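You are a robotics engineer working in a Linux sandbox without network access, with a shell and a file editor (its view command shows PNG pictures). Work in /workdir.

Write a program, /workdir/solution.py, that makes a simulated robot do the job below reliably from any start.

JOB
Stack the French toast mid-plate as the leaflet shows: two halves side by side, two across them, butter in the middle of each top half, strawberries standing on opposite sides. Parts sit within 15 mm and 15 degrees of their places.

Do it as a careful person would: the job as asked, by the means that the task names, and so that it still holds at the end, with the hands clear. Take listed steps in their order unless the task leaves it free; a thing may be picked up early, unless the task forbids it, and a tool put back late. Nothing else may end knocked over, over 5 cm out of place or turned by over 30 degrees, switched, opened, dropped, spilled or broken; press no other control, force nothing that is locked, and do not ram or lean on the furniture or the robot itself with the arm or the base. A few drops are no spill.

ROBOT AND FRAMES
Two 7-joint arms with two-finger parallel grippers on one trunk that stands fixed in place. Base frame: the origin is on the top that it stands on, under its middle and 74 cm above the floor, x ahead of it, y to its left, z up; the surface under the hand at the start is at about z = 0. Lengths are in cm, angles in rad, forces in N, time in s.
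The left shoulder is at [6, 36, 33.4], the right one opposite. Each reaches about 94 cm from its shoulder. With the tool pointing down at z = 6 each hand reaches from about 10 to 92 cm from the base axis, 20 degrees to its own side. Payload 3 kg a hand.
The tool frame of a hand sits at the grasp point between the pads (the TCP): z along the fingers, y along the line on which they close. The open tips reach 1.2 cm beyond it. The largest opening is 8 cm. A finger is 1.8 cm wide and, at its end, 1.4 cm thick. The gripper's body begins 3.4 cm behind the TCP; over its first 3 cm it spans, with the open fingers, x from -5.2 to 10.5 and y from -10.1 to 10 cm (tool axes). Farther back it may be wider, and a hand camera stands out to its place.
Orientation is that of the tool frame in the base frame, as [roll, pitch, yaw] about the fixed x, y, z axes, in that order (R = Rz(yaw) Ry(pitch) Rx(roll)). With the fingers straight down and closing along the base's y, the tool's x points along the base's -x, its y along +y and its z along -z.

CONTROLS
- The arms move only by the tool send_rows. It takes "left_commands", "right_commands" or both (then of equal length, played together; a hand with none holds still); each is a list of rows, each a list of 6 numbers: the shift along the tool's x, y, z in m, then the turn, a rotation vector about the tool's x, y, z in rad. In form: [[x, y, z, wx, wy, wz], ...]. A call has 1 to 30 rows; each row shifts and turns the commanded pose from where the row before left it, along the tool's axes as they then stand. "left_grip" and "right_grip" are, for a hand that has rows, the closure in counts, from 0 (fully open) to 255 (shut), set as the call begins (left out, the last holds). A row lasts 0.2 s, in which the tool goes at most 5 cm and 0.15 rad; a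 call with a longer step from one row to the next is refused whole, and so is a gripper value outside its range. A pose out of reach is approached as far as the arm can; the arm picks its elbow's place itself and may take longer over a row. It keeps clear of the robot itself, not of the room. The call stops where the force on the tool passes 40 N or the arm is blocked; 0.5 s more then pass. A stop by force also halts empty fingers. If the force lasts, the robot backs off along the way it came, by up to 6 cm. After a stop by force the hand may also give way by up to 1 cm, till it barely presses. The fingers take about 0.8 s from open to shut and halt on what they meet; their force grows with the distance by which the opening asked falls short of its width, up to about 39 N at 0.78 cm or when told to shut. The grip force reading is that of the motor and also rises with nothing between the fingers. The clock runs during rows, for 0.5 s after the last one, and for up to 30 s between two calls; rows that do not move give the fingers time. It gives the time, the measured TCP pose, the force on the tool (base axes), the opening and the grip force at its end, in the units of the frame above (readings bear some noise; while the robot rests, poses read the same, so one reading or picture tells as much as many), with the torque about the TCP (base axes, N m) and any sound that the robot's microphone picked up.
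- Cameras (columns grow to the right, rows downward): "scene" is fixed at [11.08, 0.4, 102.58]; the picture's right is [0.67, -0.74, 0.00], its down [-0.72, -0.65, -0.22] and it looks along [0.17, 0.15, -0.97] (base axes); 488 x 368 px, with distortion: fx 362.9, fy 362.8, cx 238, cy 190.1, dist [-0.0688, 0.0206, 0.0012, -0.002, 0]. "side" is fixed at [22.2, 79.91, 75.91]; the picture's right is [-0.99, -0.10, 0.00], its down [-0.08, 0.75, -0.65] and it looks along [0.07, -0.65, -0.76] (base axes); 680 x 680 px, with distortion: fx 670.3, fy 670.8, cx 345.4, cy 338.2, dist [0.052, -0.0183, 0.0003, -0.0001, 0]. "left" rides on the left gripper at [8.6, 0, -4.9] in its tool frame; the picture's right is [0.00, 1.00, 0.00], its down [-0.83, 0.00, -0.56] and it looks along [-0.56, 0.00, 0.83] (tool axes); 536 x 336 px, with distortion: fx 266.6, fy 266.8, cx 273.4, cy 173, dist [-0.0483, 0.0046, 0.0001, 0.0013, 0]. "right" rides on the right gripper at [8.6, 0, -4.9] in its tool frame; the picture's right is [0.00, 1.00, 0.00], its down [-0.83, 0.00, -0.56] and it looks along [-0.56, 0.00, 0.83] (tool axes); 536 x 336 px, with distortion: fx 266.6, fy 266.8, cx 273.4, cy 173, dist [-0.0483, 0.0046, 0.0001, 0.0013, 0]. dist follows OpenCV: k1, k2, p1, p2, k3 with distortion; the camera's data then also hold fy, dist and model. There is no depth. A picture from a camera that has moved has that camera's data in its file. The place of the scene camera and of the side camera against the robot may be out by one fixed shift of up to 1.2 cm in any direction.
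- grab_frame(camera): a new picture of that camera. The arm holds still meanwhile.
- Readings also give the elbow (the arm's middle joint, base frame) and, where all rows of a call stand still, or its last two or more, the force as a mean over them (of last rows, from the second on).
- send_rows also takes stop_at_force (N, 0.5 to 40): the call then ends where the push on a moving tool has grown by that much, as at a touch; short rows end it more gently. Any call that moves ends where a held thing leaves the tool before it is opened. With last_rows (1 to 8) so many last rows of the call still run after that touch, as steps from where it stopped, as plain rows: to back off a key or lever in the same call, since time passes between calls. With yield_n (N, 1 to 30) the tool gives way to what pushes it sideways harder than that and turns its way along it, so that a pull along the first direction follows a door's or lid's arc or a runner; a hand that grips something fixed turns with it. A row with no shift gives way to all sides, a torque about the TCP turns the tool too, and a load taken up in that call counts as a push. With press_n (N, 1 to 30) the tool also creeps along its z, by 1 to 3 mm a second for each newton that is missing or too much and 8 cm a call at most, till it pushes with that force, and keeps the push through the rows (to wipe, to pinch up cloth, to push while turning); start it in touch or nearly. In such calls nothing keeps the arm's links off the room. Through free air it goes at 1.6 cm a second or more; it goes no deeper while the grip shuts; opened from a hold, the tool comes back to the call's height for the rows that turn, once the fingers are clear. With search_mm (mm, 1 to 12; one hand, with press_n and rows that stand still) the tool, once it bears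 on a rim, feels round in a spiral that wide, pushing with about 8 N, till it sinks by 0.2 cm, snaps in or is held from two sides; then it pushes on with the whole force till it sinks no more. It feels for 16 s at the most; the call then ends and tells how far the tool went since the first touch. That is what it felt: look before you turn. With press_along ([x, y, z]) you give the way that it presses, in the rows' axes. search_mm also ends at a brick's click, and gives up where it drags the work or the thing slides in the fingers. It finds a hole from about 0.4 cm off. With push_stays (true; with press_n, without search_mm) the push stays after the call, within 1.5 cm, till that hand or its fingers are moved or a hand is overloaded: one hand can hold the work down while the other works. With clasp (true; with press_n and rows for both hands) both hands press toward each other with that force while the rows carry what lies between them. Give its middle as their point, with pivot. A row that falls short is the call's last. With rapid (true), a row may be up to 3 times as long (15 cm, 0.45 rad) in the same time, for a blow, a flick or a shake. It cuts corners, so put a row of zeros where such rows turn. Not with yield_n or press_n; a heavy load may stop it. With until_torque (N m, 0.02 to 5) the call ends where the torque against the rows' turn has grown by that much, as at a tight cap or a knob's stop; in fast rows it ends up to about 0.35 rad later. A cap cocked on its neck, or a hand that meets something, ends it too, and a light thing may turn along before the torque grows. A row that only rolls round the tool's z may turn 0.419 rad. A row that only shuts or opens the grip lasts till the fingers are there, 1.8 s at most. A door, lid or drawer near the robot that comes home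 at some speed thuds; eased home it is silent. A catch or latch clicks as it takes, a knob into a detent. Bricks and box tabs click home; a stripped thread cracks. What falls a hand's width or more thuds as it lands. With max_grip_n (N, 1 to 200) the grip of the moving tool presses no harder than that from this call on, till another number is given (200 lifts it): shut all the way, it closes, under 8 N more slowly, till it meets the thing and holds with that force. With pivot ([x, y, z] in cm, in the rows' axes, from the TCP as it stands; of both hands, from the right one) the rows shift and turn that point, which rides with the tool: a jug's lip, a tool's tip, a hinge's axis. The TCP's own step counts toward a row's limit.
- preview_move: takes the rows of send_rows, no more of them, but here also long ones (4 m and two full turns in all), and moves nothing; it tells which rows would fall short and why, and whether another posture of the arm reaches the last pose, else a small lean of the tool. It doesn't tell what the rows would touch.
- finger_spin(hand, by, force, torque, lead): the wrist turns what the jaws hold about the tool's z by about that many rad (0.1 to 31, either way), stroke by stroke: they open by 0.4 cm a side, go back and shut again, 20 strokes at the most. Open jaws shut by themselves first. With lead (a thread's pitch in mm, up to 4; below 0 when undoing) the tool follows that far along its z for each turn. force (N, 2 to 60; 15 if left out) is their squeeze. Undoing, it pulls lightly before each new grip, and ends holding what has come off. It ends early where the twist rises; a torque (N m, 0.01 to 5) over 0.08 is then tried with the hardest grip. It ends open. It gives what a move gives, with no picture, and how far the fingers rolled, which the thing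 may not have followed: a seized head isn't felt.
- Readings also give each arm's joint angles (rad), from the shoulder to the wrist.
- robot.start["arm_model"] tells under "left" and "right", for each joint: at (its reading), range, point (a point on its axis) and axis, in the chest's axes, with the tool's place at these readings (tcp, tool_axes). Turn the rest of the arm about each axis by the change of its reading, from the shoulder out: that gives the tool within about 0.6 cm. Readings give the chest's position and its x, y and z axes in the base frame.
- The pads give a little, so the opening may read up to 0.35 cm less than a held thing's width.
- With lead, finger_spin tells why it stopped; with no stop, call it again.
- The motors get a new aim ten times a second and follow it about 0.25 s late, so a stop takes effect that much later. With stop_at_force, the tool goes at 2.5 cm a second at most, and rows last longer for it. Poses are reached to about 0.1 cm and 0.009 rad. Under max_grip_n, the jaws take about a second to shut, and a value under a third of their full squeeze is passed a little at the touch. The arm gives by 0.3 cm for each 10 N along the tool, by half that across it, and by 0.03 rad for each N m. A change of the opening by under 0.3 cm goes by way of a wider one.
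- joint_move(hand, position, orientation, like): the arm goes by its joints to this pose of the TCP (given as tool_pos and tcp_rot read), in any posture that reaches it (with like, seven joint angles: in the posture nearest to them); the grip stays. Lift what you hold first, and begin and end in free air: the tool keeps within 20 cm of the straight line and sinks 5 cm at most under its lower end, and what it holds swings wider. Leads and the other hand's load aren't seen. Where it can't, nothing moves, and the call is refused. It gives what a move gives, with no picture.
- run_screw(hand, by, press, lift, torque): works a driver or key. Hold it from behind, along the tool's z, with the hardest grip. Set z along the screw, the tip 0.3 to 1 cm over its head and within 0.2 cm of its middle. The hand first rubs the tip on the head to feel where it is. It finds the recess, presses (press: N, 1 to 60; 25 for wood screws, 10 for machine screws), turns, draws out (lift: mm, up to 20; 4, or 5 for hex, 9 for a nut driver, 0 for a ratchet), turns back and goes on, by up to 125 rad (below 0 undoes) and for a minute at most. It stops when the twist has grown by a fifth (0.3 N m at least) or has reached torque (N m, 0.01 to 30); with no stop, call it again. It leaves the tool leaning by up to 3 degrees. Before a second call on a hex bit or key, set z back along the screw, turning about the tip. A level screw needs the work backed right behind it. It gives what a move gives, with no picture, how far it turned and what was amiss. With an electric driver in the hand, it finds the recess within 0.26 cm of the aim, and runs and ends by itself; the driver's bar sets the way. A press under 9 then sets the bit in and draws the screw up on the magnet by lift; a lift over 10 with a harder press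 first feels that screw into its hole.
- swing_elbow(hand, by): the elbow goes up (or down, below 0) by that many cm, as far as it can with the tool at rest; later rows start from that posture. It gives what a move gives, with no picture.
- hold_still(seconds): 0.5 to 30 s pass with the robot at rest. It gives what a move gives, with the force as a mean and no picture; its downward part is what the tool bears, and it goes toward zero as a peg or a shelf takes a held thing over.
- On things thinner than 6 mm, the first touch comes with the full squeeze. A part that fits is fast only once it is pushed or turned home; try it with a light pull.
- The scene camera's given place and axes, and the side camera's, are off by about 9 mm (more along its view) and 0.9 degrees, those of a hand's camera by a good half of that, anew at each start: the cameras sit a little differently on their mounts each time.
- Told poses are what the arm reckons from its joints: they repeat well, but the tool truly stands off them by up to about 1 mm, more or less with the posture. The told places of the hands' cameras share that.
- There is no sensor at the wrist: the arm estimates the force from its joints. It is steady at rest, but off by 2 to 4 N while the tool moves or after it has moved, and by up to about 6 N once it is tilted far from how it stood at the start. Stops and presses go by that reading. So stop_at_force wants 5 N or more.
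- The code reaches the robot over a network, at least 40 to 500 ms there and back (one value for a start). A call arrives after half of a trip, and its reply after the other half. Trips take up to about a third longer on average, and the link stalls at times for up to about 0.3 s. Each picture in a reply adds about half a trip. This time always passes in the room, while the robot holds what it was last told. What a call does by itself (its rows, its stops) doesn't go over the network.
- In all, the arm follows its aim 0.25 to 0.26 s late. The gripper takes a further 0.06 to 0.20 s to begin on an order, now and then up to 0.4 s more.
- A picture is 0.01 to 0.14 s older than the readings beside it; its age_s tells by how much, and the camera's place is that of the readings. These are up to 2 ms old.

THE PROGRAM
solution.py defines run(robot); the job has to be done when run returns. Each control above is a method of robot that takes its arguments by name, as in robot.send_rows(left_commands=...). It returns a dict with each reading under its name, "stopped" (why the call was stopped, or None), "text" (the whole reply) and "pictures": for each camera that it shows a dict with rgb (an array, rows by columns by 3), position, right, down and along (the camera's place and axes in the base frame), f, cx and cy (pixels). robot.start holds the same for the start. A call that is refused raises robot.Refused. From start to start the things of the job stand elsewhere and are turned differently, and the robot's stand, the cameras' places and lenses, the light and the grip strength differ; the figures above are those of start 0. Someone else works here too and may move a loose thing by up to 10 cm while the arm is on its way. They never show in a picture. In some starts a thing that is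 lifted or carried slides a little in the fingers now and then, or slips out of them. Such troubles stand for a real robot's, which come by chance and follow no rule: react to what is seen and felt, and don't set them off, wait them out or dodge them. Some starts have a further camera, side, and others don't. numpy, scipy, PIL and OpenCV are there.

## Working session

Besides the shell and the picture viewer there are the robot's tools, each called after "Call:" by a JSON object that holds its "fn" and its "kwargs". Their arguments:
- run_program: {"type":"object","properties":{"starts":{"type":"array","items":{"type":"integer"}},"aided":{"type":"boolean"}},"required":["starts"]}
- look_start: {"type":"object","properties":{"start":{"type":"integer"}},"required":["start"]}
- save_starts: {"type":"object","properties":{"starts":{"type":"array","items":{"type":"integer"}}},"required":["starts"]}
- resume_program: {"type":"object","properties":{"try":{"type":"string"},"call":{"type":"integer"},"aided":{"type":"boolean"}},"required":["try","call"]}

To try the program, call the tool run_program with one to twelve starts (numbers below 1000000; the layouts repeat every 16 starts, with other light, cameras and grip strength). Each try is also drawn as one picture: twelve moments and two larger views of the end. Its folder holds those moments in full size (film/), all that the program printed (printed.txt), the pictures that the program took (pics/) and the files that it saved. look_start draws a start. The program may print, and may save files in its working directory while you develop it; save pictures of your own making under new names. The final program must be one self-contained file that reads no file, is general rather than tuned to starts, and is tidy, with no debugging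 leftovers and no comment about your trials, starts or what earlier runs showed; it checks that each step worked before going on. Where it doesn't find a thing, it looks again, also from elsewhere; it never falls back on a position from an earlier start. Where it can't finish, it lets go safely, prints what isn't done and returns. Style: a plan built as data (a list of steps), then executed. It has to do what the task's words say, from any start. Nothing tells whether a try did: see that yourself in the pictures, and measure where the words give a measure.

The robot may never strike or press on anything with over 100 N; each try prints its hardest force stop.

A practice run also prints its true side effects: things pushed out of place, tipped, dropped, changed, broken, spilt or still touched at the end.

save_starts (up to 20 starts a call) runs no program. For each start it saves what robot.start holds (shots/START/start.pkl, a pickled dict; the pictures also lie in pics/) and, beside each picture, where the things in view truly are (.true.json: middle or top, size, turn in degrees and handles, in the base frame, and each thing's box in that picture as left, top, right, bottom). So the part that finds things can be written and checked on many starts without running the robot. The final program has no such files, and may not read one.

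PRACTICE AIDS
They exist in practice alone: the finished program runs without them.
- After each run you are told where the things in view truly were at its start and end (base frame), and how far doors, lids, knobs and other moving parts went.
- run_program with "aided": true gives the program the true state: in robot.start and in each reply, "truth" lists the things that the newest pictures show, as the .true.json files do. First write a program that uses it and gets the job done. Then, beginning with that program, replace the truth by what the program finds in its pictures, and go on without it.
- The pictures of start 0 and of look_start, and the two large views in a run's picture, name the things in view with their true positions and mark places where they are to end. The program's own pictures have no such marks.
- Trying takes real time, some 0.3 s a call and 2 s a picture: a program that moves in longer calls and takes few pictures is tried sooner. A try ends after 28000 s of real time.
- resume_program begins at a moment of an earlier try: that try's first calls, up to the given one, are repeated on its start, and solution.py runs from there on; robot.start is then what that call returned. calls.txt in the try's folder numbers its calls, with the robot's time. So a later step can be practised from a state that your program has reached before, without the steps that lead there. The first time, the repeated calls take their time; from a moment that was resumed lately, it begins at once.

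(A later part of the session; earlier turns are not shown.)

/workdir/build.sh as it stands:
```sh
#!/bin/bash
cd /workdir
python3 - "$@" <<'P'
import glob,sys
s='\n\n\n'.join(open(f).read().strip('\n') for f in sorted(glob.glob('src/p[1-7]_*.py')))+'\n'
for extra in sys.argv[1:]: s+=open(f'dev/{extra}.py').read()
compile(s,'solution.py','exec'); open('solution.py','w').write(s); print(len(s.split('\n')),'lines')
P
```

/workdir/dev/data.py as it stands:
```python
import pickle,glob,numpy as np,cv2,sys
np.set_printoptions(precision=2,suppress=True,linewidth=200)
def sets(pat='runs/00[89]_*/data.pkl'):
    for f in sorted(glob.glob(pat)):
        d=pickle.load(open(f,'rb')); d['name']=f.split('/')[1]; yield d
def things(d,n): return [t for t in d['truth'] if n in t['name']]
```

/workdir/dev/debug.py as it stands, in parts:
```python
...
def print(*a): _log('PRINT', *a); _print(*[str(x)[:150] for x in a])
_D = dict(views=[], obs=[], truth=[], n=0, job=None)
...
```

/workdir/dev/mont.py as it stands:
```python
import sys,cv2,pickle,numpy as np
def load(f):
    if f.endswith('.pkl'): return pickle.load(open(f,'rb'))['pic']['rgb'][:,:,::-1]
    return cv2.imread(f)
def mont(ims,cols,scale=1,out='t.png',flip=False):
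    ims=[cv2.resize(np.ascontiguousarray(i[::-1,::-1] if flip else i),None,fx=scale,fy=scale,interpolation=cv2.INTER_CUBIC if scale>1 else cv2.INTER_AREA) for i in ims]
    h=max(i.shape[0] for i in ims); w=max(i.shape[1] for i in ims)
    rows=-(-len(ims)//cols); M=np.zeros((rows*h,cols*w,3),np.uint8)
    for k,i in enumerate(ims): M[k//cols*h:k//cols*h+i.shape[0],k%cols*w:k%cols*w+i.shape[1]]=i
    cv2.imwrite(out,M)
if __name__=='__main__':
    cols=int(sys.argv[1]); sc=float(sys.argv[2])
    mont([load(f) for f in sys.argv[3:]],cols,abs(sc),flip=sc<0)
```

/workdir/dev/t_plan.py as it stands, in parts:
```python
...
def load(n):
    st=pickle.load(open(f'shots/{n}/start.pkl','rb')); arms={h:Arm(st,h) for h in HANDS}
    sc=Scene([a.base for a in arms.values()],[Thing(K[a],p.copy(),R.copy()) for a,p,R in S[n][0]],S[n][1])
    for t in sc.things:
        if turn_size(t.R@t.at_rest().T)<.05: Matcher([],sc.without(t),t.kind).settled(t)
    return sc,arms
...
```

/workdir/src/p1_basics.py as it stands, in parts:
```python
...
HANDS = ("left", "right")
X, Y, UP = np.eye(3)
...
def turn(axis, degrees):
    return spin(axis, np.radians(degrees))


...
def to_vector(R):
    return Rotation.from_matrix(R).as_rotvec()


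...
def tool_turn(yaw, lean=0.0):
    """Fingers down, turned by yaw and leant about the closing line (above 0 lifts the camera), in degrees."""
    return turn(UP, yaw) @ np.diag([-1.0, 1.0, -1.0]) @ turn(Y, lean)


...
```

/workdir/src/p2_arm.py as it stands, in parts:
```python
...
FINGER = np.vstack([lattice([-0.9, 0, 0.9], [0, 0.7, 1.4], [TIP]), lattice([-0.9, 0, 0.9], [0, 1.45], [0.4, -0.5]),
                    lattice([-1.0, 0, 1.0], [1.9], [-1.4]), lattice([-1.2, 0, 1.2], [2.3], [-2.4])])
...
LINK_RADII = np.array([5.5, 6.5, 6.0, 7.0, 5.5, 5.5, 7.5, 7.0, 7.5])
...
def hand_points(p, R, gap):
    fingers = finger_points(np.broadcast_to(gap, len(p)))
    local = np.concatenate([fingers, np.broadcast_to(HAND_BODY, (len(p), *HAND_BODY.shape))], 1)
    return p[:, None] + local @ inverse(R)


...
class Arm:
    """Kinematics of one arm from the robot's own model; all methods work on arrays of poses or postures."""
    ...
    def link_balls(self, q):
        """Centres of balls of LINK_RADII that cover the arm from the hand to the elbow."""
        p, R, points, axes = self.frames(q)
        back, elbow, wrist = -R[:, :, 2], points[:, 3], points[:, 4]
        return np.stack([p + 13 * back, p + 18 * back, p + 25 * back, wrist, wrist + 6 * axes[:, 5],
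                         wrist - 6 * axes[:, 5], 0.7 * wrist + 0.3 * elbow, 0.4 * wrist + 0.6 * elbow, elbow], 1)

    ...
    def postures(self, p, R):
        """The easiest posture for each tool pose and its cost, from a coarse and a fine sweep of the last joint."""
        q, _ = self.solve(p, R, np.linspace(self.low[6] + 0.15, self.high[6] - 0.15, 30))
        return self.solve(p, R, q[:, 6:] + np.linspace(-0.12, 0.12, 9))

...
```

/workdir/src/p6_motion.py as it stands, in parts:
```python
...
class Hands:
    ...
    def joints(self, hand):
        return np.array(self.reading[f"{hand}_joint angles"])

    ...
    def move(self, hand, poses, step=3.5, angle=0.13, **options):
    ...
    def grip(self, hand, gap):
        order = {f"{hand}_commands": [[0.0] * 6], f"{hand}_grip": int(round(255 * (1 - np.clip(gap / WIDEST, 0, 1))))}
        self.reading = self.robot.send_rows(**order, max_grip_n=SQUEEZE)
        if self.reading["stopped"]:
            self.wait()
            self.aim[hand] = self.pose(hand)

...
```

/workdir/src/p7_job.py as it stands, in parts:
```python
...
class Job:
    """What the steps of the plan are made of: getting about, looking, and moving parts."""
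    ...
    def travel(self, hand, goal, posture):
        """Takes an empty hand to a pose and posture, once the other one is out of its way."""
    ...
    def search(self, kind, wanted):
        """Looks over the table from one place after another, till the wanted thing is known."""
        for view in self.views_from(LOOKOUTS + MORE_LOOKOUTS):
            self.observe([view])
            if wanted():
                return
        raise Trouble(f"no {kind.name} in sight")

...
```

```bash
cd /workdir; cat > dev/t_st3.py <<'E'
exec(open('dev/lib.py').read()); import re
base=np.array([6,-36.])
st=pickle.load(open('shots/9/start.pkl','rb')); arms={h:Arm(st,h) for h in HANDS}
for n in (9,):
    D=pickle.load(open(f'runs/017_start{n}/stand.pkl','rb')); print(D[0]['other'])
    for d in D:
        m=re.search(r'\(row (\d+): ([^;]*);',d['text'])
        if not m or 'meet' not in m[2] or int(m[1])<2: continue
        k=int(m[1]); p=(d['poses'][k][0]+d['poses'][k-1][0])/2; R=d['poses'][k][1]
        P=hand_points(p[None],R[None],8.)[0]; r=np.linalg.norm(P[:,:2]-base,axis=1); i=r.argmin()
        q,c=arms[d['hand']].postures(p[None],R[None]); B=arms[d['hand']].link_balls(q)[0]; rb=np.linalg.norm(B[:,:2]-base,axis=1)-LINK_RADII; j=rb.argmin()
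        print(d['phi'],f"{d['yaw']:3d} {d['lean']:3d} {d['z']}",'B' if 'body' in m[2] else 'A',f'hand r {r[i]:.1f} z {P[i,2]:.1f} az {np.degrees(np.arctan2(*(P[i,:2]-base)[::-1])):.0f}',((P[i]-p)@R).round(1),f'| ball {j} {rb[j]:.1f} z {B[j,2]:.0f}')
E
python3 dev/t_st3.py | sed 's/  */ /g'
```

```text
[-0.22 -0.65 -0.51 2.59 -0.33 1.16 0.28]
17 0 -42 2 B hand r 14.9 z -0.3 az 26 [10.5 -1.3 -6.4] | ball 2 5.7 z 21
17 0 -42 8 A hand r 13.4 z 5.7 az 27 [10.5 -1.3 -6.4] | ball 2 4.4 z 27
17 0 -24 2 B hand r 11.1 z 3.6 az 29 [10.5 -1.3 -6.4] | ball 2 7.5 z 25
17 0 -24 8 A hand r 11.1 z 9.6 az 29 [10.5 -1.3 -6.4] | ball 2 7.5 z 31
17 0 0 2 B hand r 10.4 z 8.4 az 27 [10.5 -1.3 -6.4] | ball 5 11.6 z 23
17 0 0 8 B hand r 10.4 z 14.4 az 27 [10.5 -1.3 -6.4] | ball 5 11.6 z 29
17 0 24 2 B hand r 10.6 z 12.1 az 21 [10.5 -1.3 -6.4] | ball 5 13.0 z 25
17 0 24 8 A hand r 6.9 z 18.1 az 24 [10.5 -1.3 -6.4] | ball 5 9.8 z 31
17 0 45 2 B hand r 10.4 z 11.2 az 15 [ 8.7 -1.3 -4.2] | ball 5 16.1 z 24
17 0 45 8 B hand r 8.9 z 17.2 az 15 [ 8.8 -1.3 -4.2] | ball 5 14.8 z 30
17 0 58 8 B hand r 10.3 z 8.1 az -2 [ 0.9 -4. 1.2] | ball 0 17.6 z 15
17 45 -24 2 B hand r 16.6 z 3.6 az 1 [10.5 1.3 -6.4] | ball 5 7.6 z 20
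17 45 -24 8 A hand r 18.1 z 9.6 az 2 [10.5 1.3 -6.4] | ball 5 8.8 z 26
17 45 0 2 B hand r 10.0 z 8.4 az -5 [10.5 1.3 -6.4] | ball 5 7.0 z 23
17 45 0 8 A hand r 12.1 z 14.4 az -1 [10.5 1.3 -6.4] | ball 5 9.0 z 29
17 45 24 2 A hand r 9.6 z 12.1 az 4 [10.5 1.3 -6.4] | ball 5 11.1 z 24
17 45 24 8 A hand r 6.7 z 18.1 az -2 [10.5 1.3 -6.4] | ball 5 9.4 z 29
17 45 45 2 B hand r 9.7 z 11.2 az 15 [ 8.8 1.3 -4.2] | ball 5 13.8 z 24
17 45 45 8 B hand r 9.7 z 17.2 az 15 [ 8.8 1.3 -4.2] | ball 5 13.9 z 30
17 45 58 2 B hand r 8.8 z 2.1 az 45 [0.9 5.4 1.2] | ball 0 16.5 z 9
17 45 58 8 B hand r 10.1 z 8.1 az 41 [0.9 5.4 1.2] | ball 0 17.9 z 15
17 90 -24 2 B hand r 9.6 z 10.1 az -2 [ 2.6 10.1 -10. ] | ball 5 8.0 z 24
17 90 -24 8 B hand r 9.6 z 16.1 az -2 [ 2.6 10.1 -10. ] | ball 5 8.0 z 30
17 90 0 2 B hand r 9.5 z 9.5 az 20 [ 2.6 10.1 -7.5] | ball 5 13.3 z 23
17 90 0 8 A hand r 9.5 z 15.5 az 20 [ 2.6 10.1 -7.5] | ball 5 12.9 z 29
17 90 24 2 B hand r 9.8 z 7.3 az 34 [ 2.3 10.1 -4.8] | ball 0 15.8 z 14
17 90 24 8 B hand r 9.8 z 13.3 az 34 [ 2.3 10.1 -4.8] | ball 0 15.8 z 20
17 90 45 2 B hand r 9.6 z 5.6 az 41 [ 1.7 9.6 -3.4] | ball 5 13.5 z 19
17 90 45 8 B hand r 10.3 z 11.6 az 40 [ 1.7 9.6 -3.4] | ball 0 17.3 z 17
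17 90 58 2 B hand r 10.2 z 5.2 az 45 [ 1.7 9.6 -3.4] | ball 5 16.0 z 17
17 90 58 8 B hand r 10.2 z 11.2 az 45 [ 1.7 9.6 -3.4] | ball 0 17.9 z 15
17 135 -24 2 B hand r 9.1 z 7.3 az -13 [-2.3 10.1 -4.8] | ball 5 9.2 z 25
17 135 -24 8 B hand r 9.1 z 13.3 az -13 [-2.3 10.1 -4.8] | ball 5 9.2 z 31
17 135 0 2 B hand r 9.3 z 9.5 az 2 [-2.6 10.1 -7.5] | ball 5 10.6 z 23
17 135 0 8 A hand r 10.0 z 15.5 az 3 [-2.6 10.1 -7.5] | ball 5 11.3 z 29
17 135 24 2 B hand r 9.5 z 10.1 az 23 [ -2.6 10.1 -10. ] | ball 1 12.6 z 18
17 135 24 8 B hand r 9.5 z 16.1 az 23 [ -2.6 10.1 -10. ] | ball 1 12.6 z 24
17 135 45 2 B hand r 9.6 z 7.2 az 36 [ -2.6 10.1 -10. ] | ball 1 13.2 z 15
17 135 45 8 B hand r 9.6 z 13.2 az 36 [ -2.6 10.1 -10. ] | ball 5 12.1 z 16
17 135 58 2 B hand r 9.5 z 5.1 az 42 [ -2.6 10.1 -10. ] | ball 1 13.6 z 12
17 135 58 8 B hand r 9.5 z 11.1 az 42 [ -2.6 10.1 -10. ] | ball 1 13.6 z 18
17 180 -42 2 B hand r 9.0 z 1.7 az -5 [-0.9 4. 1.2] | ball 5 12.2 z 24
17 180 -42 8 B hand r 9.7 z 7.7 az -4 [-0.9 4. 1.2] | ball 5 13.1 z 30
17 180 -24 2 B hand r 9.9 z 8.2 az 13 [-5.2 1.7 -4.5] | ball 5 8.8 z 25
17 180 -24 8 A hand r 11.4 z 14.2 az 13 [-5.2 1.7 -4.5] | ball 5 10.5 z 31
17 180 0 2 A hand r 9.9 z 6.5 az 16 [-5.2 1.7 -4.5] | ball 5 8.2 z 23
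17 180 0 8 B hand r 10.7 z 12.5 az 16 [-5.2 1.7 -4.5] | ball 5 8.8 z 29
17 180 24 2 B hand r 11.6 z 7.7 az 21 [-5.2 1.7 -8.5] | ball 2 4.6 z 25
17 180 24 8 A hand r 14.5 z 13.7 az 20 [-5.2 1.7 -8.5] | ball 2 7.5 z 31
17 180 45 2 B hand r 17.3 z 7.2 az 4 [ -2.6 6.7 -10. ] | ball 2 5.7 z 20
17 180 45 8 A hand r 15.9 z 13.2 az 3 [ -2.6 6.7 -10. ] | ball 2 4.4 z 26
17 180 58 8 B hand r 17.1 z 11.1 az 5 [ -2.6 6.7 -10. ] | ball 2 4.0 z 21
17 225 -42 2 B hand r 8.8 z 1.7 az 45 [-0.9 -5.4 1.2] | ball 5 11.3 z 24
17 225 -42 8 B hand r 10.1 z 7.7 az 41 [-0.9 -5.4 1.2] | ball 5 13.0 z 30
17 225 -24 2 B hand r 9.7 z 8.2 az 18 [-5.2 -1.7 -4.5] | ball 5 9.0 z 23
17 225 -24 8 B hand r 10.5 z 14.2 az 18 [-5.2 -1.7 -4.5] | ball 5 10.2 z 29
17 225 0 2 A hand r 10.0 z 6.5 az 12 [-5.2 -1.7 -4.5] | ball 5 8.2 z 23
17 225 0 8 B hand r 10.0 z 12.5 az 12 [-5.2 -1.7 -4.5] | ball 5 8.2 z 29
17 225 24 2 B hand r 11.1 z 10.1 az 49 [ -2.6 -10.1 -10. ] | ball 5 5.5 z 22
17 225 24 8 A hand r 13.8 z 16.1 az 42 [ -2.6 -10.1 -10. ] | ball 5 7.8 z 28
17 225 45 8 A hand r 14.1 z 13.2 az 37 [ -2.6 -10.1 -10. ] | ball 5 4.2 z 24
17 270 -42 2 B hand r 10.2 z 7.1 az 43 [ -2.3 -10.1 -4.8] | ball 0 17.0 z 12
17 270 -42 8 A hand r 10.2 z 13.1 az 43 [ -2.3 -10.1 -4.8] | ball 0 17.0 z 18
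17 270 -24 2 B hand r 9.8 z 7.3 az 34 [ -2.3 -10.1 -4.8] | ball 5 14.6 z 19
17 270 -24 8 B hand r 9.8 z 13.3 az 34 [ -2.3 -10.1 -4.8] | ball 5 14.0 z 25
17 270 0 2 B hand r 9.5 z 9.5 az 20 [ -2.6 -10.1 -7.5] | ball 5 11.0 z 23
17 270 0 8 B hand r 10.2 z 15.5 az 20 [ -2.6 -10.1 -7.5] | ball 5 11.7 z 29
17 270 24 2 A hand r 11.1 z 10.1 az 0 [ -2.6 -10.1 -10. ] | ball 5 8.6 z 24
17 270 24 8 B hand r 10.3 z 16.1 az -1 [ -2.6 -10.1 -10. ] | ball 5 7.9 z 30
17 315 -42 2 B hand r 10.3 z 7.7 az 33 [ 2.6 -10.1 -10. ] | ball 1 13.7 z 15
17 315 -42 8 B hand r 9.6 z 13.7 az 34 [ 2.6 -10.1 -10. ] | ball 1 13.1 z 21
17 315 -24 2 B hand r 9.5 z 10.1 az 23 [ 2.6 -10.1 -10. ] | ball 1 12.6 z 18
17 315 -24 8 B hand r 8.7 z 16.1 az 23 [ 2.6 -10.1 -10. ] | ball 1 11.9 z 24
17 315 0 2 A hand r 9.3 z 9.5 az 2 [ 2.6 -10.1 -7.5] | ball 5 10.6 z 23
17 315 0 8 B hand r 9.3 z 15.5 az 2 [ 2.6 -10.1 -7.5] | ball 5 10.6 z 29
17 315 24 2 A hand r 9.1 z 7.3 az -13 [ 2.3 -10.1 -4.8] | ball 5 9.3 z 25
17 315 24 8 B hand r 9.1 z 13.3 az -13 [ 2.3 -10.1 -4.8] | ball 5 9.3 z 31
46 0 -42 8 B hand r 9.7 z 13.7 az 41 [ 2.6 -10.1 -10. ] | ball 1 10.4 z 21
46 0 -24 2 B hand r 9.2 z 10.1 az 31 [ 2.6 -10.1 -10. ] | ball 2 9.4 z 25
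46 0 -24 8 A hand r 12.1 z 16.1 az 35 [ 2.6 -10.1 -10. ] | ball 2 12.1 z 31
46 0 0 2 B hand r 9.3 z 9.5 az 13 [ 2.6 -10.1 -7.5] | ball 1 10.4 z 20
46 0 0 8 B hand r 9.3 z 15.5 az 13 [ 2.6 -10.1 -7.5] | ball 1 10.4 z 26
46 0 24 2 A hand r 10.4 z 12.1 az 69 [10.5 -1.3 -6.4] | ball 5 11.8 z 25
46 0 24 8 B hand r 9.8 z 18.1 az 71 [10.5 -1.3 -6.4] | ball 5 11.7 z 31
46 0 45 2 B hand r 8.6 z 1.8 az 28 [ 0.9 -5.4 1.2] | ball 5 14.0 z 24
46 0 45 8 B hand r 10.1 z 7.8 az 31 [ 0.9 -5.4 1.2] | ball 5 15.6 z 30
46 0 58 2 B hand r 8.6 z 2.1 az 28 [ 0.9 -5.4 1.2] | ball 0 16.7 z 9
46 0 58 8 B hand r 10.1 z 8.1 az 31 [ 0.9 -5.4 1.2] | ball 0 18.2 z 15
46 45 -24 2 B hand r 10.7 z 3.6 az 47 [10.5 0. -6.4] | ball 2 6.7 z 25
46 45 -24 8 A hand r 13.7 z 9.6 az 47 [10.5 0. -6.4] | ball 2 9.7 z 31
46 45 0 2 B hand r 10.9 z 8.4 az 47 [10.5 -0. -6.4] | ball 5 13.6 z 23
46 45 0 8 B hand r 10.9 z 14.4 az 47 [10.5 -0. -6.4] | ball 5 14.2 z 29
46 45 24 2 B hand r 10.6 z 12.1 az 47 [10.5 -0. -6.4] | ball 5 14.2 z 24
46 45 24 8 A hand r 6.9 z 18.1 az 47 [10.5 -0. -6.4] | ball 5 12.5 z 30
46 45 45 2 B hand r 10.7 z 11.2 az 46 [ 8.7 0. -4.2] | ball 5 15.6 z 24
46 45 45 8 A hand r 7.7 z 17.2 az 46 [ 8.8 0. -4.2] | ball 5 13.0 z 30
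46 45 58 2 B hand r 10.6 z 11.6 az 46 [ 8.7 0. -4.2] | ball 0 17.2 z 9
46 45 58 8 B hand r 9.8 z 17.6 az 46 [ 8.7 0. -4.2] | ball 0 16.4 z 15
46 90 -42 2 B hand r 10.5 z 7.7 az 53 [ 2.6 10.1 -10. ] | ball 5 8.0 z 23
46 90 -42 8 A hand r 10.5 z 13.7 az 53 [ 2.6 10.1 -10. ] | ball 5 7.7 z 29
46 90 -24 2 B hand r 10.1 z 10.1 az 62 [ 2.6 10.1 -10. ] | ball 2 9.7 z 25
46 90 -24 8 B hand r 9.4 z 16.1 az 63 [ 2.6 10.1 -10. ] | ball 2 9.1 z 31
46 90 0 2 B hand r 10.3 z 9.5 az 78 [ 2.6 10.1 -7.5] | ball 1 11.1 z 20
46 90 0 8 B hand r 9.7 z 15.5 az 80 [ 2.6 10.1 -7.5] | ball 1 10.4 z 26
46 90 24 2 B hand r 10.2 z 12.1 az 23 [10.5 1.3 -6.4] | ball 0 14.0 z 14
46 90 24 8 B hand r 9.5 z 18.1 az 22 [10.5 1.3 -6.4] | ball 0 13.3 z 20
46 90 45 2 B hand r 8.8 z 1.8 az 65 [0.9 5.4 1.2] | ball 0 15.2 z 11
46 90 45 8 B hand r 10.2 z 7.8 az 62 [0.9 5.4 1.2] | ball 0 16.7 z 17
46 90 58 8 B hand r 10.2 z 8.1 az 62 [0.9 5.4 1.2] | ball 0 18.3 z 15
46 135 -42 2 B hand r 9.8 z 7.1 az 38 [-2.3 10.1 -4.8] | ball 5 12.6 z 24
46 135 -42 8 B hand r 9.8 z 13.1 az 38 [-2.3 10.1 -4.8] | ball 5 12.8 z 30
46 135 -24 2 B hand r 9.8 z 9.9 az 43 [-2.6 10.1 -7.5] | ball 5 12.0 z 25
46 135 -24 8 A hand r 9.8 z 15.9 az 43 [-2.6 10.1 -7.5] | ball 5 12.0 z 31
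46 135 0 2 B hand r 10.0 z 6.8 az 34 [ 2.3 10.1 -4.8] | ball 1 13.4 z 20
46 135 0 8 B hand r 10.0 z 12.8 az 34 [ 2.3 10.1 -4.8] | ball 1 13.4 z 26
46 135 24 2 B hand r 9.8 z 7.3 az 46 [ 2.3 10.1 -4.8] | ball 1 14.8 z 18
46 135 24 8 B hand r 9.8 z 13.3 az 46 [ 2.3 10.1 -4.8] | ball 1 14.8 z 24
46 135 45 2 B hand r 10.0 z 7.0 az 57 [ 2.3 10.1 -4.8] | ball 0 16.5 z 11
46 135 45 8 B hand r 10.0 z 13.0 az 57 [ 2.3 10.1 -4.8] | ball 0 16.5 z 17
46 135 58 2 B hand r 10.3 z 6.5 az 63 [ 2.3 10.1 -4.8] | ball 0 17.4 z 9
46 135 58 8 B hand r 10.3 z 12.5 az 63 [ 2.3 10.1 -4.8] | ball 0 17.4 z 15
46 180 -42 2 B hand r 9.4 z 1.7 az 29 [-0.9 5.4 1.2] | ball 5 13.9 z 24
46 180 -42 8 B hand r 10.1 z 7.7 az 31 [-0.9 5.4 1.2] | ball 5 14.9 z 30
46 180 -24 2 B hand r 10.0 z 7.3 az 2 [-2.3 10.1 -4.8] | ball 5 11.0 z 25
46 180 -24 8 B hand r 10.0 z 13.3 az 2 [-2.3 10.1 -4.8] | ball 5 11.6 z 31
46 180 0 2 B hand r 10.0 z 9.5 az 15 [-2.6 10.1 -7.5] | ball 1 11.1 z 20
46 180 0 8 B hand r 9.3 z 15.5 az 13 [-2.6 10.1 -7.5] | ball 1 10.4 z 26
46 180 24 2 B hand r 10.7 z 10.1 az 33 [ -2.6 10.1 -10. ] | ball 2 10.7 z 25
46 180 24 8 A hand r 12.1 z 16.1 az 35 [ -2.6 10.1 -10. ] | ball 2 12.1 z 31
46 180 45 2 B hand r 10.2 z 7.2 az 43 [ -2.6 10.1 -10. ] | ball 1 10.9 z 15
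46 180 45 8 B hand r 10.2 z 13.2 az 43 [ -2.6 10.1 -10. ] | ball 1 10.9 z 21
46 180 58 2 B hand r 10.3 z 5.1 az 46 [ -2.6 10.1 -10. ] | ball 1 11.1 z 12
46 180 58 8 B hand r 10.3 z 11.1 az 46 [ -2.6 10.1 -10. ] | ball 1 11.1 z 18
46 225 -42 2 B hand r 10.0 z 8.8 az 46 [-5.2 0. -4.5] | ball 5 11.7 z 24
46 225 -42 8 A hand r 11.5 z 14.8 az 46 [-5.2 0. -4.5] | ball 5 13.6 z 30
46 225 -24 2 B hand r 10.2 z 8.2 az 46 [-5.2 0. -4.5] | ball 5 11.1 z 24
46 225 -24 8 A hand r 11.7 z 14.2 az 46 [-5.2 0. -4.5] | ball 5 13.1 z 30
46 225 0 2 B hand r 10.2 z 6.5 az 47 [-5.2 0. -4.5] | ball 1 8.9 z 20
46 225 0 8 A hand r 10.9 z 12.5 az 46 [-5.2 0. -4.5] | ball 1 9.6 z 26
46 225 24 2 B hand r 12.5 z 7.7 az 39 [-5.2 1.7 -8.5] | ball 2 4.5 z 25
46 225 24 8 A hand r 17.7 z 13.7 az 41 [-5.2 1.7 -8.5] | ball 2 9.7 z 31
46 225 45 2 B hand r 19.2 z 4.3 az 41 [-5.2 1.7 -8.5] | ball 2 5.2 z 20
46 270 -42 2 B hand r 8.8 z 1.7 az 65 [-0.9 -5.4 1.2] | ball 0 14.8 z 12
46 270 -42 8 B hand r 10.2 z 7.7 az 62 [-0.9 -5.4 1.2] | ball 0 16.2 z 18
46 270 -24 2 B hand r 9.7 z 1.3 az 64 [-0.9 -5.4 1.2] | ball 0 12.6 z 14
46 270 -24 8 B hand r 10.4 z 11.8 az 87 [-1.7 -9.6 -3.4] | ball 0 13.3 z 20
46 270 0 2 B hand r 9.1 z 9.5 az 83 [ -2.6 -10.1 -7.5] | ball 1 9.6 z 20
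46 270 0 8 A hand r 9.1 z 15.5 az 83 [ -2.6 -10.1 -7.5] | ball 1 9.6 z 26
46 270 24 2 A hand r 8.7 z 10.1 az 65 [ -2.6 -10.1 -10. ] | ball 2 8.4 z 25
46 270 24 8 A hand r 8.7 z 16.1 az 65 [ -2.6 -10.1 -10. ] | ball 2 8.4 z 31
46 270 45 2 A hand r 10.3 z 7.2 az 52 [ -2.6 -10.1 -10. ] | ball 5 6.2 z 22
46 270 45 8 A hand r 11.7 z 13.2 az 51 [ -2.6 -10.1 -10. ] | ball 5 7.7 z 28
46 270 58 2 A hand r 11.0 z 5.1 az 48 [ -2.6 -10.1 -10. ] | ball 5 5.1 z 19
46 270 58 8 A hand r 11.0 z 11.1 az 48 [ -2.6 -10.1 -10. ] | ball 5 5.1 z 25
46 315 -42 2 B hand r 9.9 z 7.1 az 56 [ -2.3 -10.1 -4.8] | ball 0 16.3 z 12
46 315 -42 8 B hand r 9.9 z 13.1 az 56 [ -2.3 -10.1 -4.8] | ball 0 16.3 z 18
46 315 -24 2 B hand r 9.8 z 7.3 az 46 [ -2.3 -10.1 -4.8] | ball 1 14.8 z 18
46 315 -24 8 B hand r 9.8 z 13.3 az 46 [ -2.3 -10.1 -4.8] | ball 1 14.8 z 24
46 315 0 2 B hand r 10.7 z 6.8 az 35 [ -2.3 -10.1 -4.8] | ball 1 14.1 z 20
46 315 0 8 B hand r 10.7 z 12.8 az 35 [ -2.3 -10.1 -4.8] | ball 1 14.1 z 26
46 315 24 2 B hand r 9.8 z 9.9 az 43 [ 2.6 -10.1 -7.5] | ball 5 12.0 z 25
46 315 24 8 A hand r 10.5 z 15.9 az 43 [ 2.6 -10.1 -7.5] | ball 5 12.8 z 31
46 315 45 2 B hand r 9.9 z 7.0 az 37 [ 2.3 -10.1 -4.8] | ball 5 13.0 z 24
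46 315 45 8 B hand r 9.9 z 13.0 az 37 [ 2.3 -10.1 -4.8] | ball 5 13.0 z 30
46 315 58 2 B hand r 10.1 z 6.5 az 31 [ 2.3 -10.1 -4.8] | ball 5 15.8 z 22
46 315 58 8 B hand r 10.1 z 12.5 az 31 [ 2.3 -10.1 -4.8] | ball 5 15.8 z 28
```

```bash
cd /workdir; cat > dev/x_stand.py <<'E'

def _run(robot):
    import os, re
    job = _D['job'] = Job(robot); H = job.hands; r = robot.r; st = int(os.getcwd().split('start')[-1]); out = []
    for hand in HANDS:
        p, R = H.aim[hand]; H.move(hand, [(np.array([min(p[0], 40), p[1], max(p[2], 34)]), R)])
    base = np.array([6, -36., 0])
    def pv(h, rows):
        try: return r.preview_move(**{h + '_commands': rows})['text']
        except r.Refused as e: return 'REFUSED ' + str(e)
    def rel(a, b): return [*(a[1].T @ (b[0] - a[0]) / 100), *to_vector(a[1].T @ b[1])]
    h = 'left' if st == 9 else 'right'
    for phi, yaw, leans in ((17, 0, (39, 45, 54)), (17, 180, (-42, -34)), (46, 0, (45,)), (46, 90, (45,)), (46, 180, (-42,)), (46, 270, (-42, -30)), (46, 45, (50,)), (80, 80, (50,))):
        d = turn(UP, phi) @ X
        p, R = base + 30 * d + 24 * UP, tool_turn(yaw); q, c = job.arms[h].postures(p[None], R[None])
        try: job.travel(h, (p, R), q[0])
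        except Trouble: continue
        for gap in (8, 3.8, 0):
            H.grip(h, gap)
            for lean in leans:
                for z in (1.7, 2.5, 3.5, 4.5, 6):
                    poses = [H.aim[h]] + [(base + rr * d + z * UP, tool_turn(yaw, lean)) for rr in [24, *np.linspace(15, 8.25, 28)]]
                    t = pv(h, [rel(a, b) for a, b in zip(poses, poses[1:])])
                    out.append(dict(hand=h, phi=phi, yaw=yaw, lean=lean, z=z, gap=gap, q=H.joints(h), text=t, poses=poses))
    _pk.dump(out, open('stand.pkl', 'wb'))
E
./build.sh debug x_stand
cat > dev/t_st2.py <<'E'
exec(open('dev/lib.py').read()); import re
base=np.array([6,-36.])
for n in (9,12):
    D=pickle.load(open(f'runs/018_start{n}/stand.pkl','rb')); T={}
    for d in D:
        m=re.search(r'\(row (\d+): ([^;]*);',d['text']); 
        if m:
            k=int(m[1]); p,R=d['poses'][k]; why=m[2]; P=hand_points(p[None],R[None],float(d['gap']))[0]; r=np.linalg.norm(P[:,:2]-base,axis=1); nf=2*len(FINGER)
            s=f"{np.linalg.norm(p[:2]-base):5.2f}{'B' if 'body' in why else 'A' if 'other arm' in why else 'R'}(f{r[:nf].min():4.1f} b{r[nf:].min():4.1f})"
        else: s='  ok               '
        T.setdefault((d['hand'],d['phi'],d['yaw'],d['lean'],d['gap']),[]).append(s)
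    for k,v in sorted(T.items()): print(f'{k[0][0]} {k[1]:2d} {k[2]:3d} {k[3]:3d} {k[4]:3.1f}',' '.join(v))
E
```

```text
1758 lines
```

Call:
{"fn": "run_program", "kwargs": {"starts": [9,12]}}

```text
start 9: the program ran to its end; ended at 172 s after 224 calls; force stops 0; side effects: none; picture: runs/018_start9/film.png
truly, at the start (base frame, cm): breakfast plate middle [32.2, 0.3, 1.1], turned -87.0 degrees; french toast half middle [36.5, 35.7, 1.6], turned -134.0 degrees; french toast half middle [34.3, 22.1, 1.6], turned -134.0 degrees; butter piece middle [16.6, -32.7, 1.3], turned -92.0 degrees; hulled strawberry middle [21.9, -27.6, 3.0], turned 75.0 degrees; french toast half middle [28.6, 27.8, 1.6], turned -136.0 degrees; french toast half middle [42.2, 30.0, 1.6], turned -137.0 degrees; butter piece middle [32.5, -26.1, 2.0], turned 85.0 degrees; hulled strawberry middle [13.5, -7.1, 1.8], turned 53.0 degrees; serving leaflet middle [62.3, 8.2, 13.3], turned -92.0 degrees; large skillet middle [41.4, 34.9, 3.6], turned -135.0 degrees; orange napkin middle [52.0, -23.6, 0.7], its own corners [[38.8, -27.6, 0.1], [64.5, -28.5, 0.1], [65.1, -15.2, 0.1], [38.9, -17.8, 0.1]], 46% lying open
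truly, at the end (base frame, cm): breakfast plate middle [32.2, 0.3, 1.1], turned -87.0 degrees; french toast half middle [36.5, 35.7, 1.6], turned -134.0 degrees; french toast half middle [34.3, 22.1, 1.6], turned -134.0 degrees; butter piece middle [16.6, -32.7, 1.3], turned -92.0 degrees; hulled strawberry middle [21.9, -27.6, 3.0], turned 75.0 degrees; french toast half middle [28.6, 27.8, 1.6], turned -136.0 degrees; french toast half middle [42.2, 30.0, 1.6], turned -137.0 degrees; butter piece middle [32.5, -26.1, 2.0], turned 85.0 degrees; hulled strawberry middle [13.5, -7.1, 1.8], turned 53.0 degrees; garnish board middle [27.1, -27.3, 0.6], turned -11.0 degrees; folded yellow t-shirt middle [41.5, -80.5, 3.1], turned -89.0 degrees; folded yellow t-shirt middle [42.5, -80.1, 1.0], turned -91.0 degrees; teal t-shirt middle [13.9, -80.9, 3.3], its own corners (two of the hem, then the upper outer ends) [[18.4, -80.3, 0.3], [14.3, -79.7, 0.1], [9.2, -73.7, 0.1], [15.8, -91.1, 0.1]], the middle of its top edge [8.5, -82.3, 0.7], 21% lying open; striped towel middle [50.9, -47.3, 0.5], its own corners [[43.3, -33.0, 0.1], [42.4, -61.3, 0.1], [62.6, -61.4, 0.1], [60.4, -32.9, 0.1]], 48% lying open

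start 12: the program ran to its end; ended at 139 s after 226 calls; force stops 0; side effects: none; picture: runs/018_start12/film.png
truly, at the start (base frame, cm): breakfast plate middle [31.8, -16.4, 1.1], turned -90.0 degrees; french toast half middle [36.5, 20.7, 1.6], turned -133.0 degrees; french toast half middle [34.3, 7.1, 1.6], turned -134.0 degrees; butter piece middle [17.4, -50.9, 0.8], turned -134.0 degrees; hulled strawberry middle [24.4, -30.8, 1.3], turned 180.0 degrees; french toast half middle [28.6, 12.8, 1.6], turned -136.0 degrees; french toast half middle [42.2, 15.0, 1.6], turned -137.0 degrees; butter piece middle [14.8, -26.8, 0.8], turned 2.0 degrees; hulled strawberry middle [32.1, -40.3, 3.0], turned 176.0 degrees; serving leaflet middle [62.0, -6.4, 13.3], turned -92.0 degrees; orange napkin middle [52.0, -38.6, 0.7], its own corners [[38.8, -42.5, 0.1], [64.5, -43.5, 0.1], [65.1, -30.2, 0.1], [38.9, -32.7, 0.1]], 46% lying open; striped towel middle [51.0, -62.3, 0.5], its own corners [[43.3, -48.0, 0.1], [42.4, -76.3, 0.1], [62.6, -76.4, 0.1], [60.4, -47.9, 0.1]], 48% lying open; large skillet middle [41.4, 19.9, 3.6], turned -135.0 degrees; garnish board middle [26.2, -43.0, 0.6], turned 0.0 degrees
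truly, at the end (base frame, cm): breakfast plate middle [31.8, -16.4, 1.1], turned -90.0 degrees; french toast half middle [36.5, 20.7, 1.6], turned -133.0 degrees; french toast half middle [34.3, 7.1, 1.6], turned -134.0 degrees; butter piece middle [17.4, -50.9, 0.8], turned -134.0 degrees; hulled strawberry middle [24.4, -30.8, 1.3], turned 180.0 degrees; french toast half middle [28.6, 12.8, 1.6], turned -136.0 degrees; french toast half middle [42.2, 15.0, 1.6], turned -137.0 degrees; butter piece middle [14.8, -26.8, 0.8], turned 2.0 degrees; hulled strawberry middle [32.1, -40.3, 3.0], turned 176.0 degrees; large skillet middle [41.4, 19.9, 3.6], turned -135.0 degrees
```

```bash
cd /workdir; python3 dev/t_st2.py
```

```text
l 17   0  39 0.0 14.50B(f12.7 b10.1) 14.50B(f12.7 b10.1) 14.50B(f12.7 b10.1) 14.50B(f12.7 b10.1) 11.75B(f10.0 b 7.4)
l 17   0  39 3.8 14.50B(f12.4 b10.1) 14.50B(f12.4 b10.1) 14.50B(f12.4 b10.1) 14.50B(f12.4 b10.1) 11.75B(f 9.8 b 7.4)
l 17   0  39 8.0 14.50B(f12.4 b10.1) 14.50B(f12.4 b10.1) 14.50B(f12.4 b10.1) 14.50B(f12.4 b10.1) 11.75B(f 9.8 b 7.4)
l 17   0  45 0.0 13.50B(f11.7 b10.0) 13.50B(f11.7 b10.0) 13.50B(f11.7 b10.0) 13.50B(f11.7 b10.0) 11.75B(f10.0 b 8.3)
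l 17   0  45 3.8 13.50B(f11.4 b10.0) 13.50B(f11.4 b10.0) 13.50B(f11.4 b10.0) 13.50B(f11.4 b10.0) 11.75B(f 9.8 b 8.3)
l 17   0  45 8.0 13.50B(f11.4 b10.0) 13.50B(f11.4 b10.0) 13.50B(f11.4 b10.0) 13.50B(f11.4 b10.0) 11.75B(f 9.8 b 8.3)
l 17   0  54 0.0 11.75B(f 9.9 b 9.7) 11.75B(f 9.9 b 9.7) 11.75B(f 9.9 b 9.7) 11.75B(f 9.9 b 9.7) 11.75B(f 9.9 b 9.7)
l 17   0  54 3.8 11.75B(f 9.7 b 9.7) 11.75B(f 9.7 b 9.7) 11.75B(f 9.7 b 9.7) 11.75B(f 9.7 b 9.7) 11.75B(f 9.7 b 9.7)
l 17   0  54 8.0 11.75B(f 9.8 b 9.7) 11.75B(f 9.8 b 9.7) 11.75B(f 9.8 b 9.7) 11.75B(f 9.8 b 9.7) 11.75B(f 9.8 b 9.7)
l 17 180 -42 0.0 11.25B(f 9.5 b10.0) 11.25B(f 9.5 b10.0) 11.75B(f10.0 b10.5) 11.75B(f10.0 b10.5) 11.75B(f10.0 b10.5)
l 17 180 -42 3.8 11.25B(f 9.3 b10.0) 11.25B(f 9.3 b10.0) 11.75B(f 9.8 b10.5) 11.75B(f 9.8 b10.5) 11.75B(f 9.8 b10.5)
l 17 180 -42 8.0 11.25B(f 9.3 b10.0) 11.25B(f 9.3 b10.0) 11.75B(f 9.8 b10.5) 11.75B(f 9.8 b10.5) 11.75B(f 9.8 b10.5)
l 17 180 -34 0.0 12.00B(f10.3 b 9.8) 12.00B(f10.3 b 9.8) 12.00B(f10.3 b 9.8) 12.00B(f10.3 b 9.8) 12.00B(f10.3 b 9.8)
l 17 180 -34 3.8 12.00B(f10.1 b 9.8) 12.00B(f10.1 b 9.8) 12.00B(f10.1 b 9.8) 12.00B(f10.1 b 9.8) 12.00B(f10.1 b 9.8)
l 17 180 -34 8.0 12.00B(f10.1 b 9.8) 12.00B(f10.1 b 9.8) 12.00B(f10.1 b 9.8) 12.00B(f10.1 b 9.8) 12.00B(f10.1 b 9.8)
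l 46   0  45 0.0 13.00B(f11.0 b 9.9) 13.00B(f11.0 b 9.9) 13.00B(f11.0 b 9.9) 13.00B(f11.0 b 9.9) 12.25B(f10.2 b 9.2)
l 46   0  45 3.8 13.00B(f 9.7 b 9.9) 13.00B(f 9.7 b 9.9) 13.25B(f 9.9 b10.2) 13.50B(f10.2 b10.4) 13.50B(f10.2 b10.4)
l 46   0  45 8.0 13.00B(f 8.5 b 9.9) 13.50B(f 9.0 b10.4) 14.50B(f10.0 b11.3) 14.50B(f10.0 b11.3) 14.50B(f10.0 b11.3)
l 46  45  50 0.0 12.50B(f11.0 b10.1) 12.50B(f11.0 b10.1) 12.50B(f11.0 b10.1) 12.50B(f11.0 b10.1) 11.75B(f10.3 b 9.3)
l 46  45  50 3.8 12.50B(f11.1 b10.1) 12.50B(f11.1 b10.1) 12.50B(f11.1 b10.1) 12.50B(f11.1 b10.1) 11.50B(f10.1 b 9.1)
l 46  45  50 8.0 12.50B(f11.6 b10.1) 12.50B(f11.6 b10.1) 12.50B(f11.6 b10.1) 12.50B(f11.6 b10.1) 11.00B(f10.2 b 8.6)
l 46  90  45 0.0 13.25B(f11.2 b10.1) 13.25B(f11.2 b10.1) 13.25B(f11.2 b10.1) 13.25B(f11.2 b10.1) 12.00B(f10.0 b 8.9)
l 46  90  45 3.8 13.25B(f10.0 b10.1) 13.25B(f10.0 b10.1) 13.50B(f10.2 b10.4) 13.50B(f10.2 b10.4) 13.50B(f10.2 b10.4)
l 46  90  45 8.0 13.25B(f 8.9 b10.1) 13.50B(f 9.1 b10.4) 14.50B(f10.1 b11.4) 14.50B(f10.1 b11.4) 14.50B(f10.1 b11.4)
l 46 180 -42 0.0 12.75B(f10.7 b 9.9) 12.75B(f10.7 b 9.9) 12.75B(f10.7 b 9.9) 12.75B(f10.7 b 9.9) 12.75B(f10.7 b 9.9)
l 46 180 -42 3.8 12.75B(f 9.4 b 9.9) 12.75B(f 9.4 b 9.9) 13.25B(f 9.9 b10.2) 13.50B(f10.2 b10.4) 13.50B(f10.2 b10.4)
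l 46 180 -42 8.0 13.25B(f 8.8 b10.2) 13.50B(f 9.0 b10.4) 14.50B(f10.0 b11.1) 14.50B(f10.0 b11.1) 14.50B(f10.0 b11.1)
l 46 270 -42 0.0 12.25A(f10.2 b 9.8) 12.25A(f10.2 b 9.8) 12.25A(f10.2 b 9.8) 12.25B(f10.2 b 9.8) 12.25B(f10.2 b 9.8)
l 46 270 -42 3.8 12.25A(f 9.0 b 9.8) 12.25B(f 9.0 b 9.8) 13.25A(f10.0 b10.6) 13.25A(f10.0 b10.6) 13.25B(f10.0 b10.6)
l 46 270 -42 8.0 13.00B(f 8.7 b10.4) 13.25B(f 8.9 b10.6) 14.25B(f 9.9 b11.3) 14.50B(f10.1 b11.5) 14.50B(f10.1 b11.5)
l 46 270 -30 0.0 13.50B(f11.5 b 9.9) 13.25B(f11.3 b 9.8) 13.25B(f11.3 b 9.8) 13.25B(f11.3 b 9.8) 13.25B(f11.3 b 9.8)
l 46 270 -30 3.8 13.50B(f10.3 b 9.9) 13.25B(f10.1 b 9.8) 13.25B(f10.1 b 9.8) 13.25B(f10.1 b 9.8) 13.25B(f10.1 b 9.8)
l 46 270 -30 8.0 13.50B(f 9.2 b 9.9) 13.50B(f 9.2 b 9.9) 14.00B(f 9.7 b10.3) 14.25B(f 9.9 b10.5) 14.25B(f 9.9 b10.5)
l 80  80  50 0.0 24.00B(f22.5 b21.6) 24.00B(f22.5 b21.6) 24.00B(f22.5 b21.6) 24.00B(f22.5 b21.6) 15.00R(f13.5 b12.6)
l 80  80  50 3.8 24.00B(f22.6 b21.6) 24.00B(f22.6 b21.6) 24.00B(f22.6 b21.6) 24.00B(f22.6 b21.6) 15.00R(f13.6 b12.6)
l 80  80  50 8.0 24.00B(f22.9 b21.6) 24.00B(f22.9 b21.6) 24.00B(f22.9 b21.6) 24.00B(f22.9 b21.6) 15.00R(f14.1 b12.6)
r 17   0  39 0.0 14.25B(f12.5 b 9.9) 14.25B(f12.5 b 9.9) 14.25B(f12.5 b 9.9) 14.25B(f12.5 b 9.9) 11.50B(f 9.7 b 7.1)
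r 17   0  39 3.8 14.25B(f12.2 b 9.9) 14.25B(f12.2 b 9.9) 14.25B(f12.2 b 9.9) 14.25B(f12.2 b 9.9) 11.75B(f 9.8 b 7.4)
r 17   0  39 8.0 14.25B(f12.2 b 9.9) 14.25B(f12.2 b 9.9) 14.25B(f12.2 b 9.9) 14.25B(f12.2 b 9.9) 11.75B(f 9.8 b 7.4)
r 17   0  45 0.0 13.25B(f11.5 b 9.8) 13.25B(f11.5 b 9.8) 13.25B(f11.5 b 9.8) 13.25B(f11.5 b 9.8) 11.75R(f10.0 b 8.3)
r 17   0  45 3.8 13.25B(f11.2 b 9.8) 13.25B(f11.2 b 9.8) 13.25B(f11.2 b 9.8) 13.25B(f11.2 b 9.8) 11.75R(f 9.8 b 8.3)
r 17   0  45 8.0 13.25B(f11.2 b 9.8) 13.25B(f11.2 b 9.8) 13.25B(f11.2 b 9.8) 13.25B(f11.2 b 9.8) 11.75R(f 9.8 b 8.3)
r 17   0  54 0.0 11.75B(f 9.9 b 9.7) 11.75B(f 9.9 b 9.7) 11.75B(f 9.9 b 9.7) 11.50B(f 9.7 b 9.5) 11.50B(f 9.7 b 9.5)
r 17   0  54 3.8 11.75B(f 9.7 b 9.7) 11.75B(f 9.7 b 9.7) 11.75B(f 9.7 b 9.7) 11.75B(f 9.7 b 9.7) 11.75B(f 9.7 b 9.7)
r 17   0  54 8.0 11.75B(f 9.8 b 9.7) 11.75B(f 9.8 b 9.7) 11.75B(f 9.8 b 9.7) 11.75B(f 9.8 b 9.7) 11.75B(f 9.8 b 9.7)
r 17 180 -42 0.0 11.25B(f 9.5 b10.0) 11.25B(f 9.5 b10.0) 11.75B(f10.0 b10.5) 11.75B(f10.0 b10.5) 11.75B(f10.0 b10.5)
r 17 180 -42 3.8 11.25B(f 9.3 b10.0) 11.25B(f 9.3 b10.0) 11.75B(f 9.8 b10.5) 11.75B(f 9.8 b10.5) 11.75B(f 9.8 b10.5)
r 17 180 -42 8.0 11.25B(f 9.3 b10.0) 11.25B(f 9.3 b10.0) 11.75B(f 9.8 b10.5) 11.75B(f 9.8 b10.5) 11.75B(f 9.8 b10.5)
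r 17 180 -34 0.0 12.00R(f10.3 b 9.8) 12.50R(f10.8 b10.3) 13.00R(f11.3 b10.8) 13.25R(f11.5 b11.1) 13.75R(f12.0 b11.6)
r 17 180 -34 3.8 12.00R(f10.1 b 9.8) 12.50R(f10.5 b10.3) 13.00R(f11.0 b10.8) 13.25R(f11.3 b11.1) 13.75R(f11.8 b11.6)
r 17 180 -34 8.0 12.00R(f10.1 b 9.8) 12.50R(f10.5 b10.3) 13.00R(f11.0 b10.8) 13.25R(f11.3 b11.1) 13.75R(f11.7 b11.6)
r 46   0  45 0.0 13.00B(f11.0 b 9.9) 13.00B(f11.0 b 9.9) 13.00B(f11.0 b 9.9) 13.00B(f11.0 b 9.9) 12.25B(f10.2 b 9.2)
r 46   0  45 3.8 13.00B(f 9.7 b 9.9) 13.00B(f 9.7 b 9.9) 13.25B(f 9.9 b10.2) 13.25B(f 9.9 b10.2) 13.25R(f 9.9 b10.2)
r 46   0  45 8.0 13.00B(f 8.5 b 9.9) 13.50B(f 9.0 b10.4) 14.50B(f10.0 b11.3) 14.50B(f10.0 b11.3) 14.50B(f10.0 b11.3)
r 46  45  50 0.0 12.50B(f11.0 b10.1) 12.50B(f11.0 b10.1) 12.50B(f11.0 b10.1) 12.50B(f11.0 b10.1) 11.50B(f10.0 b 9.1)
r 46  45  50 3.8 12.50B(f11.1 b10.1) 12.50B(f11.1 b10.1) 12.50B(f11.1 b10.1) 12.50B(f11.1 b10.1) 11.50B(f10.1 b 9.1)
r 46  45  50 8.0 12.50B(f11.6 b10.1) 12.50B(f11.6 b10.1) 12.50B(f11.6 b10.1) 12.50B(f11.6 b10.1) 10.75B(f10.0 b 8.3)
r 46  90  45 0.0 13.00B(f11.0 b 9.9) 13.00B(f11.0 b 9.9) 13.00B(f11.0 b 9.9) 13.00B(f11.0 b 9.9) 12.00B(f10.0 b 8.9)
r 46  90  45 3.8 13.00B(f 9.7 b 9.9) 13.00B(f 9.7 b 9.9) 13.25B(f10.0 b10.1) 13.25B(f10.0 b10.1) 13.25B(f10.0 b10.1)
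r 46  90  45 8.0 13.00B(f 8.7 b 9.9) 13.50B(f 9.1 b10.4) 14.25B(f 9.9 b11.1) 14.50B(f10.1 b11.4) 14.50B(f10.1 b11.4)
r 46 180 -42 0.0 12.75B(f10.7 b 9.9) 12.75B(f10.7 b 9.9) 12.75B(f10.7 b 9.9) 12.75B(f10.7 b 9.9) 12.75B(f10.7 b 9.9)
r 46 180 -42 3.8 12.75B(f 9.4 b 9.9) 12.75B(f 9.4 b 9.9) 13.50B(f10.2 b10.4) 13.50B(f10.2 b10.4) 13.50B(f10.2 b10.4)
r 46 180 -42 8.0 13.25B(f 8.8 b10.2) 13.75B(f 9.2 b10.6) 14.50B(f10.0 b11.1) 14.50B(f10.0 b11.1) 14.50R(f10.0 b11.1)
r 46 270 -42 0.0 12.25B(f10.2 b 9.8) 12.25B(f10.2 b 9.8) 12.50B(f10.5 b10.0) 13.25B(f11.2 b10.6) 14.50R(f12.5 b11.5)
r 46 270 -42 3.8 12.25B(f 9.0 b 9.8) 12.25B(f 9.0 b 9.8) 13.00B(f 9.7 b10.4) 13.25B(f10.0 b10.6) 14.50R(f11.2 b11.5)
r 46 270 -42 8.0 13.00B(f 8.7 b10.4) 13.50B(f 9.1 b10.7) 14.25B(f 9.9 b11.3) 14.50B(f10.1 b11.5) 14.50R(f10.1 b11.5)
r 46 270 -30 0.0 15.00B(f13.0 b11.0) 15.00R(f13.0 b11.0) 15.00R(f13.0 b11.0) 15.00R(f13.0 b11.0) 15.00B(f13.0 b11.0)
r 46 270 -30 3.8 15.00B(f11.8 b11.0) 15.00R(f11.8 b11.0) 15.00R(f11.8 b11.0) 15.00R(f11.8 b11.0) 15.00B(f11.8 b11.0)
r 46 270 -30 8.0 15.00B(f10.7 b11.0) 15.00R(f10.7 b11.0) 15.00R(f10.7 b11.0) 15.00R(f10.7 b11.0) 15.00B(f10.7 b11.0)
r 80  80  50 0.0 24.00B(f22.5 b21.6) 24.00B(f22.5 b21.6) 24.00B(f22.5 b21.6) 12.25B(f10.8 b 9.8) 11.50B(f10.0 b 9.1)
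r 80  80  50 3.8 24.00B(f22.6 b21.6) 24.00B(f22.6 b21.6) 24.00B(f22.6 b21.6) 12.25B(f10.9 b 9.8) 11.25B(f 9.9 b 8.8)
r 80  80  50 8.0 24.00B(f22.9 b21.6) 24.00B(f22.9 b21.6) 24.00B(f22.9 b21.6) 12.25B(f11.5 b 9.8) 10.75B(f10.1 b 8.3)
```

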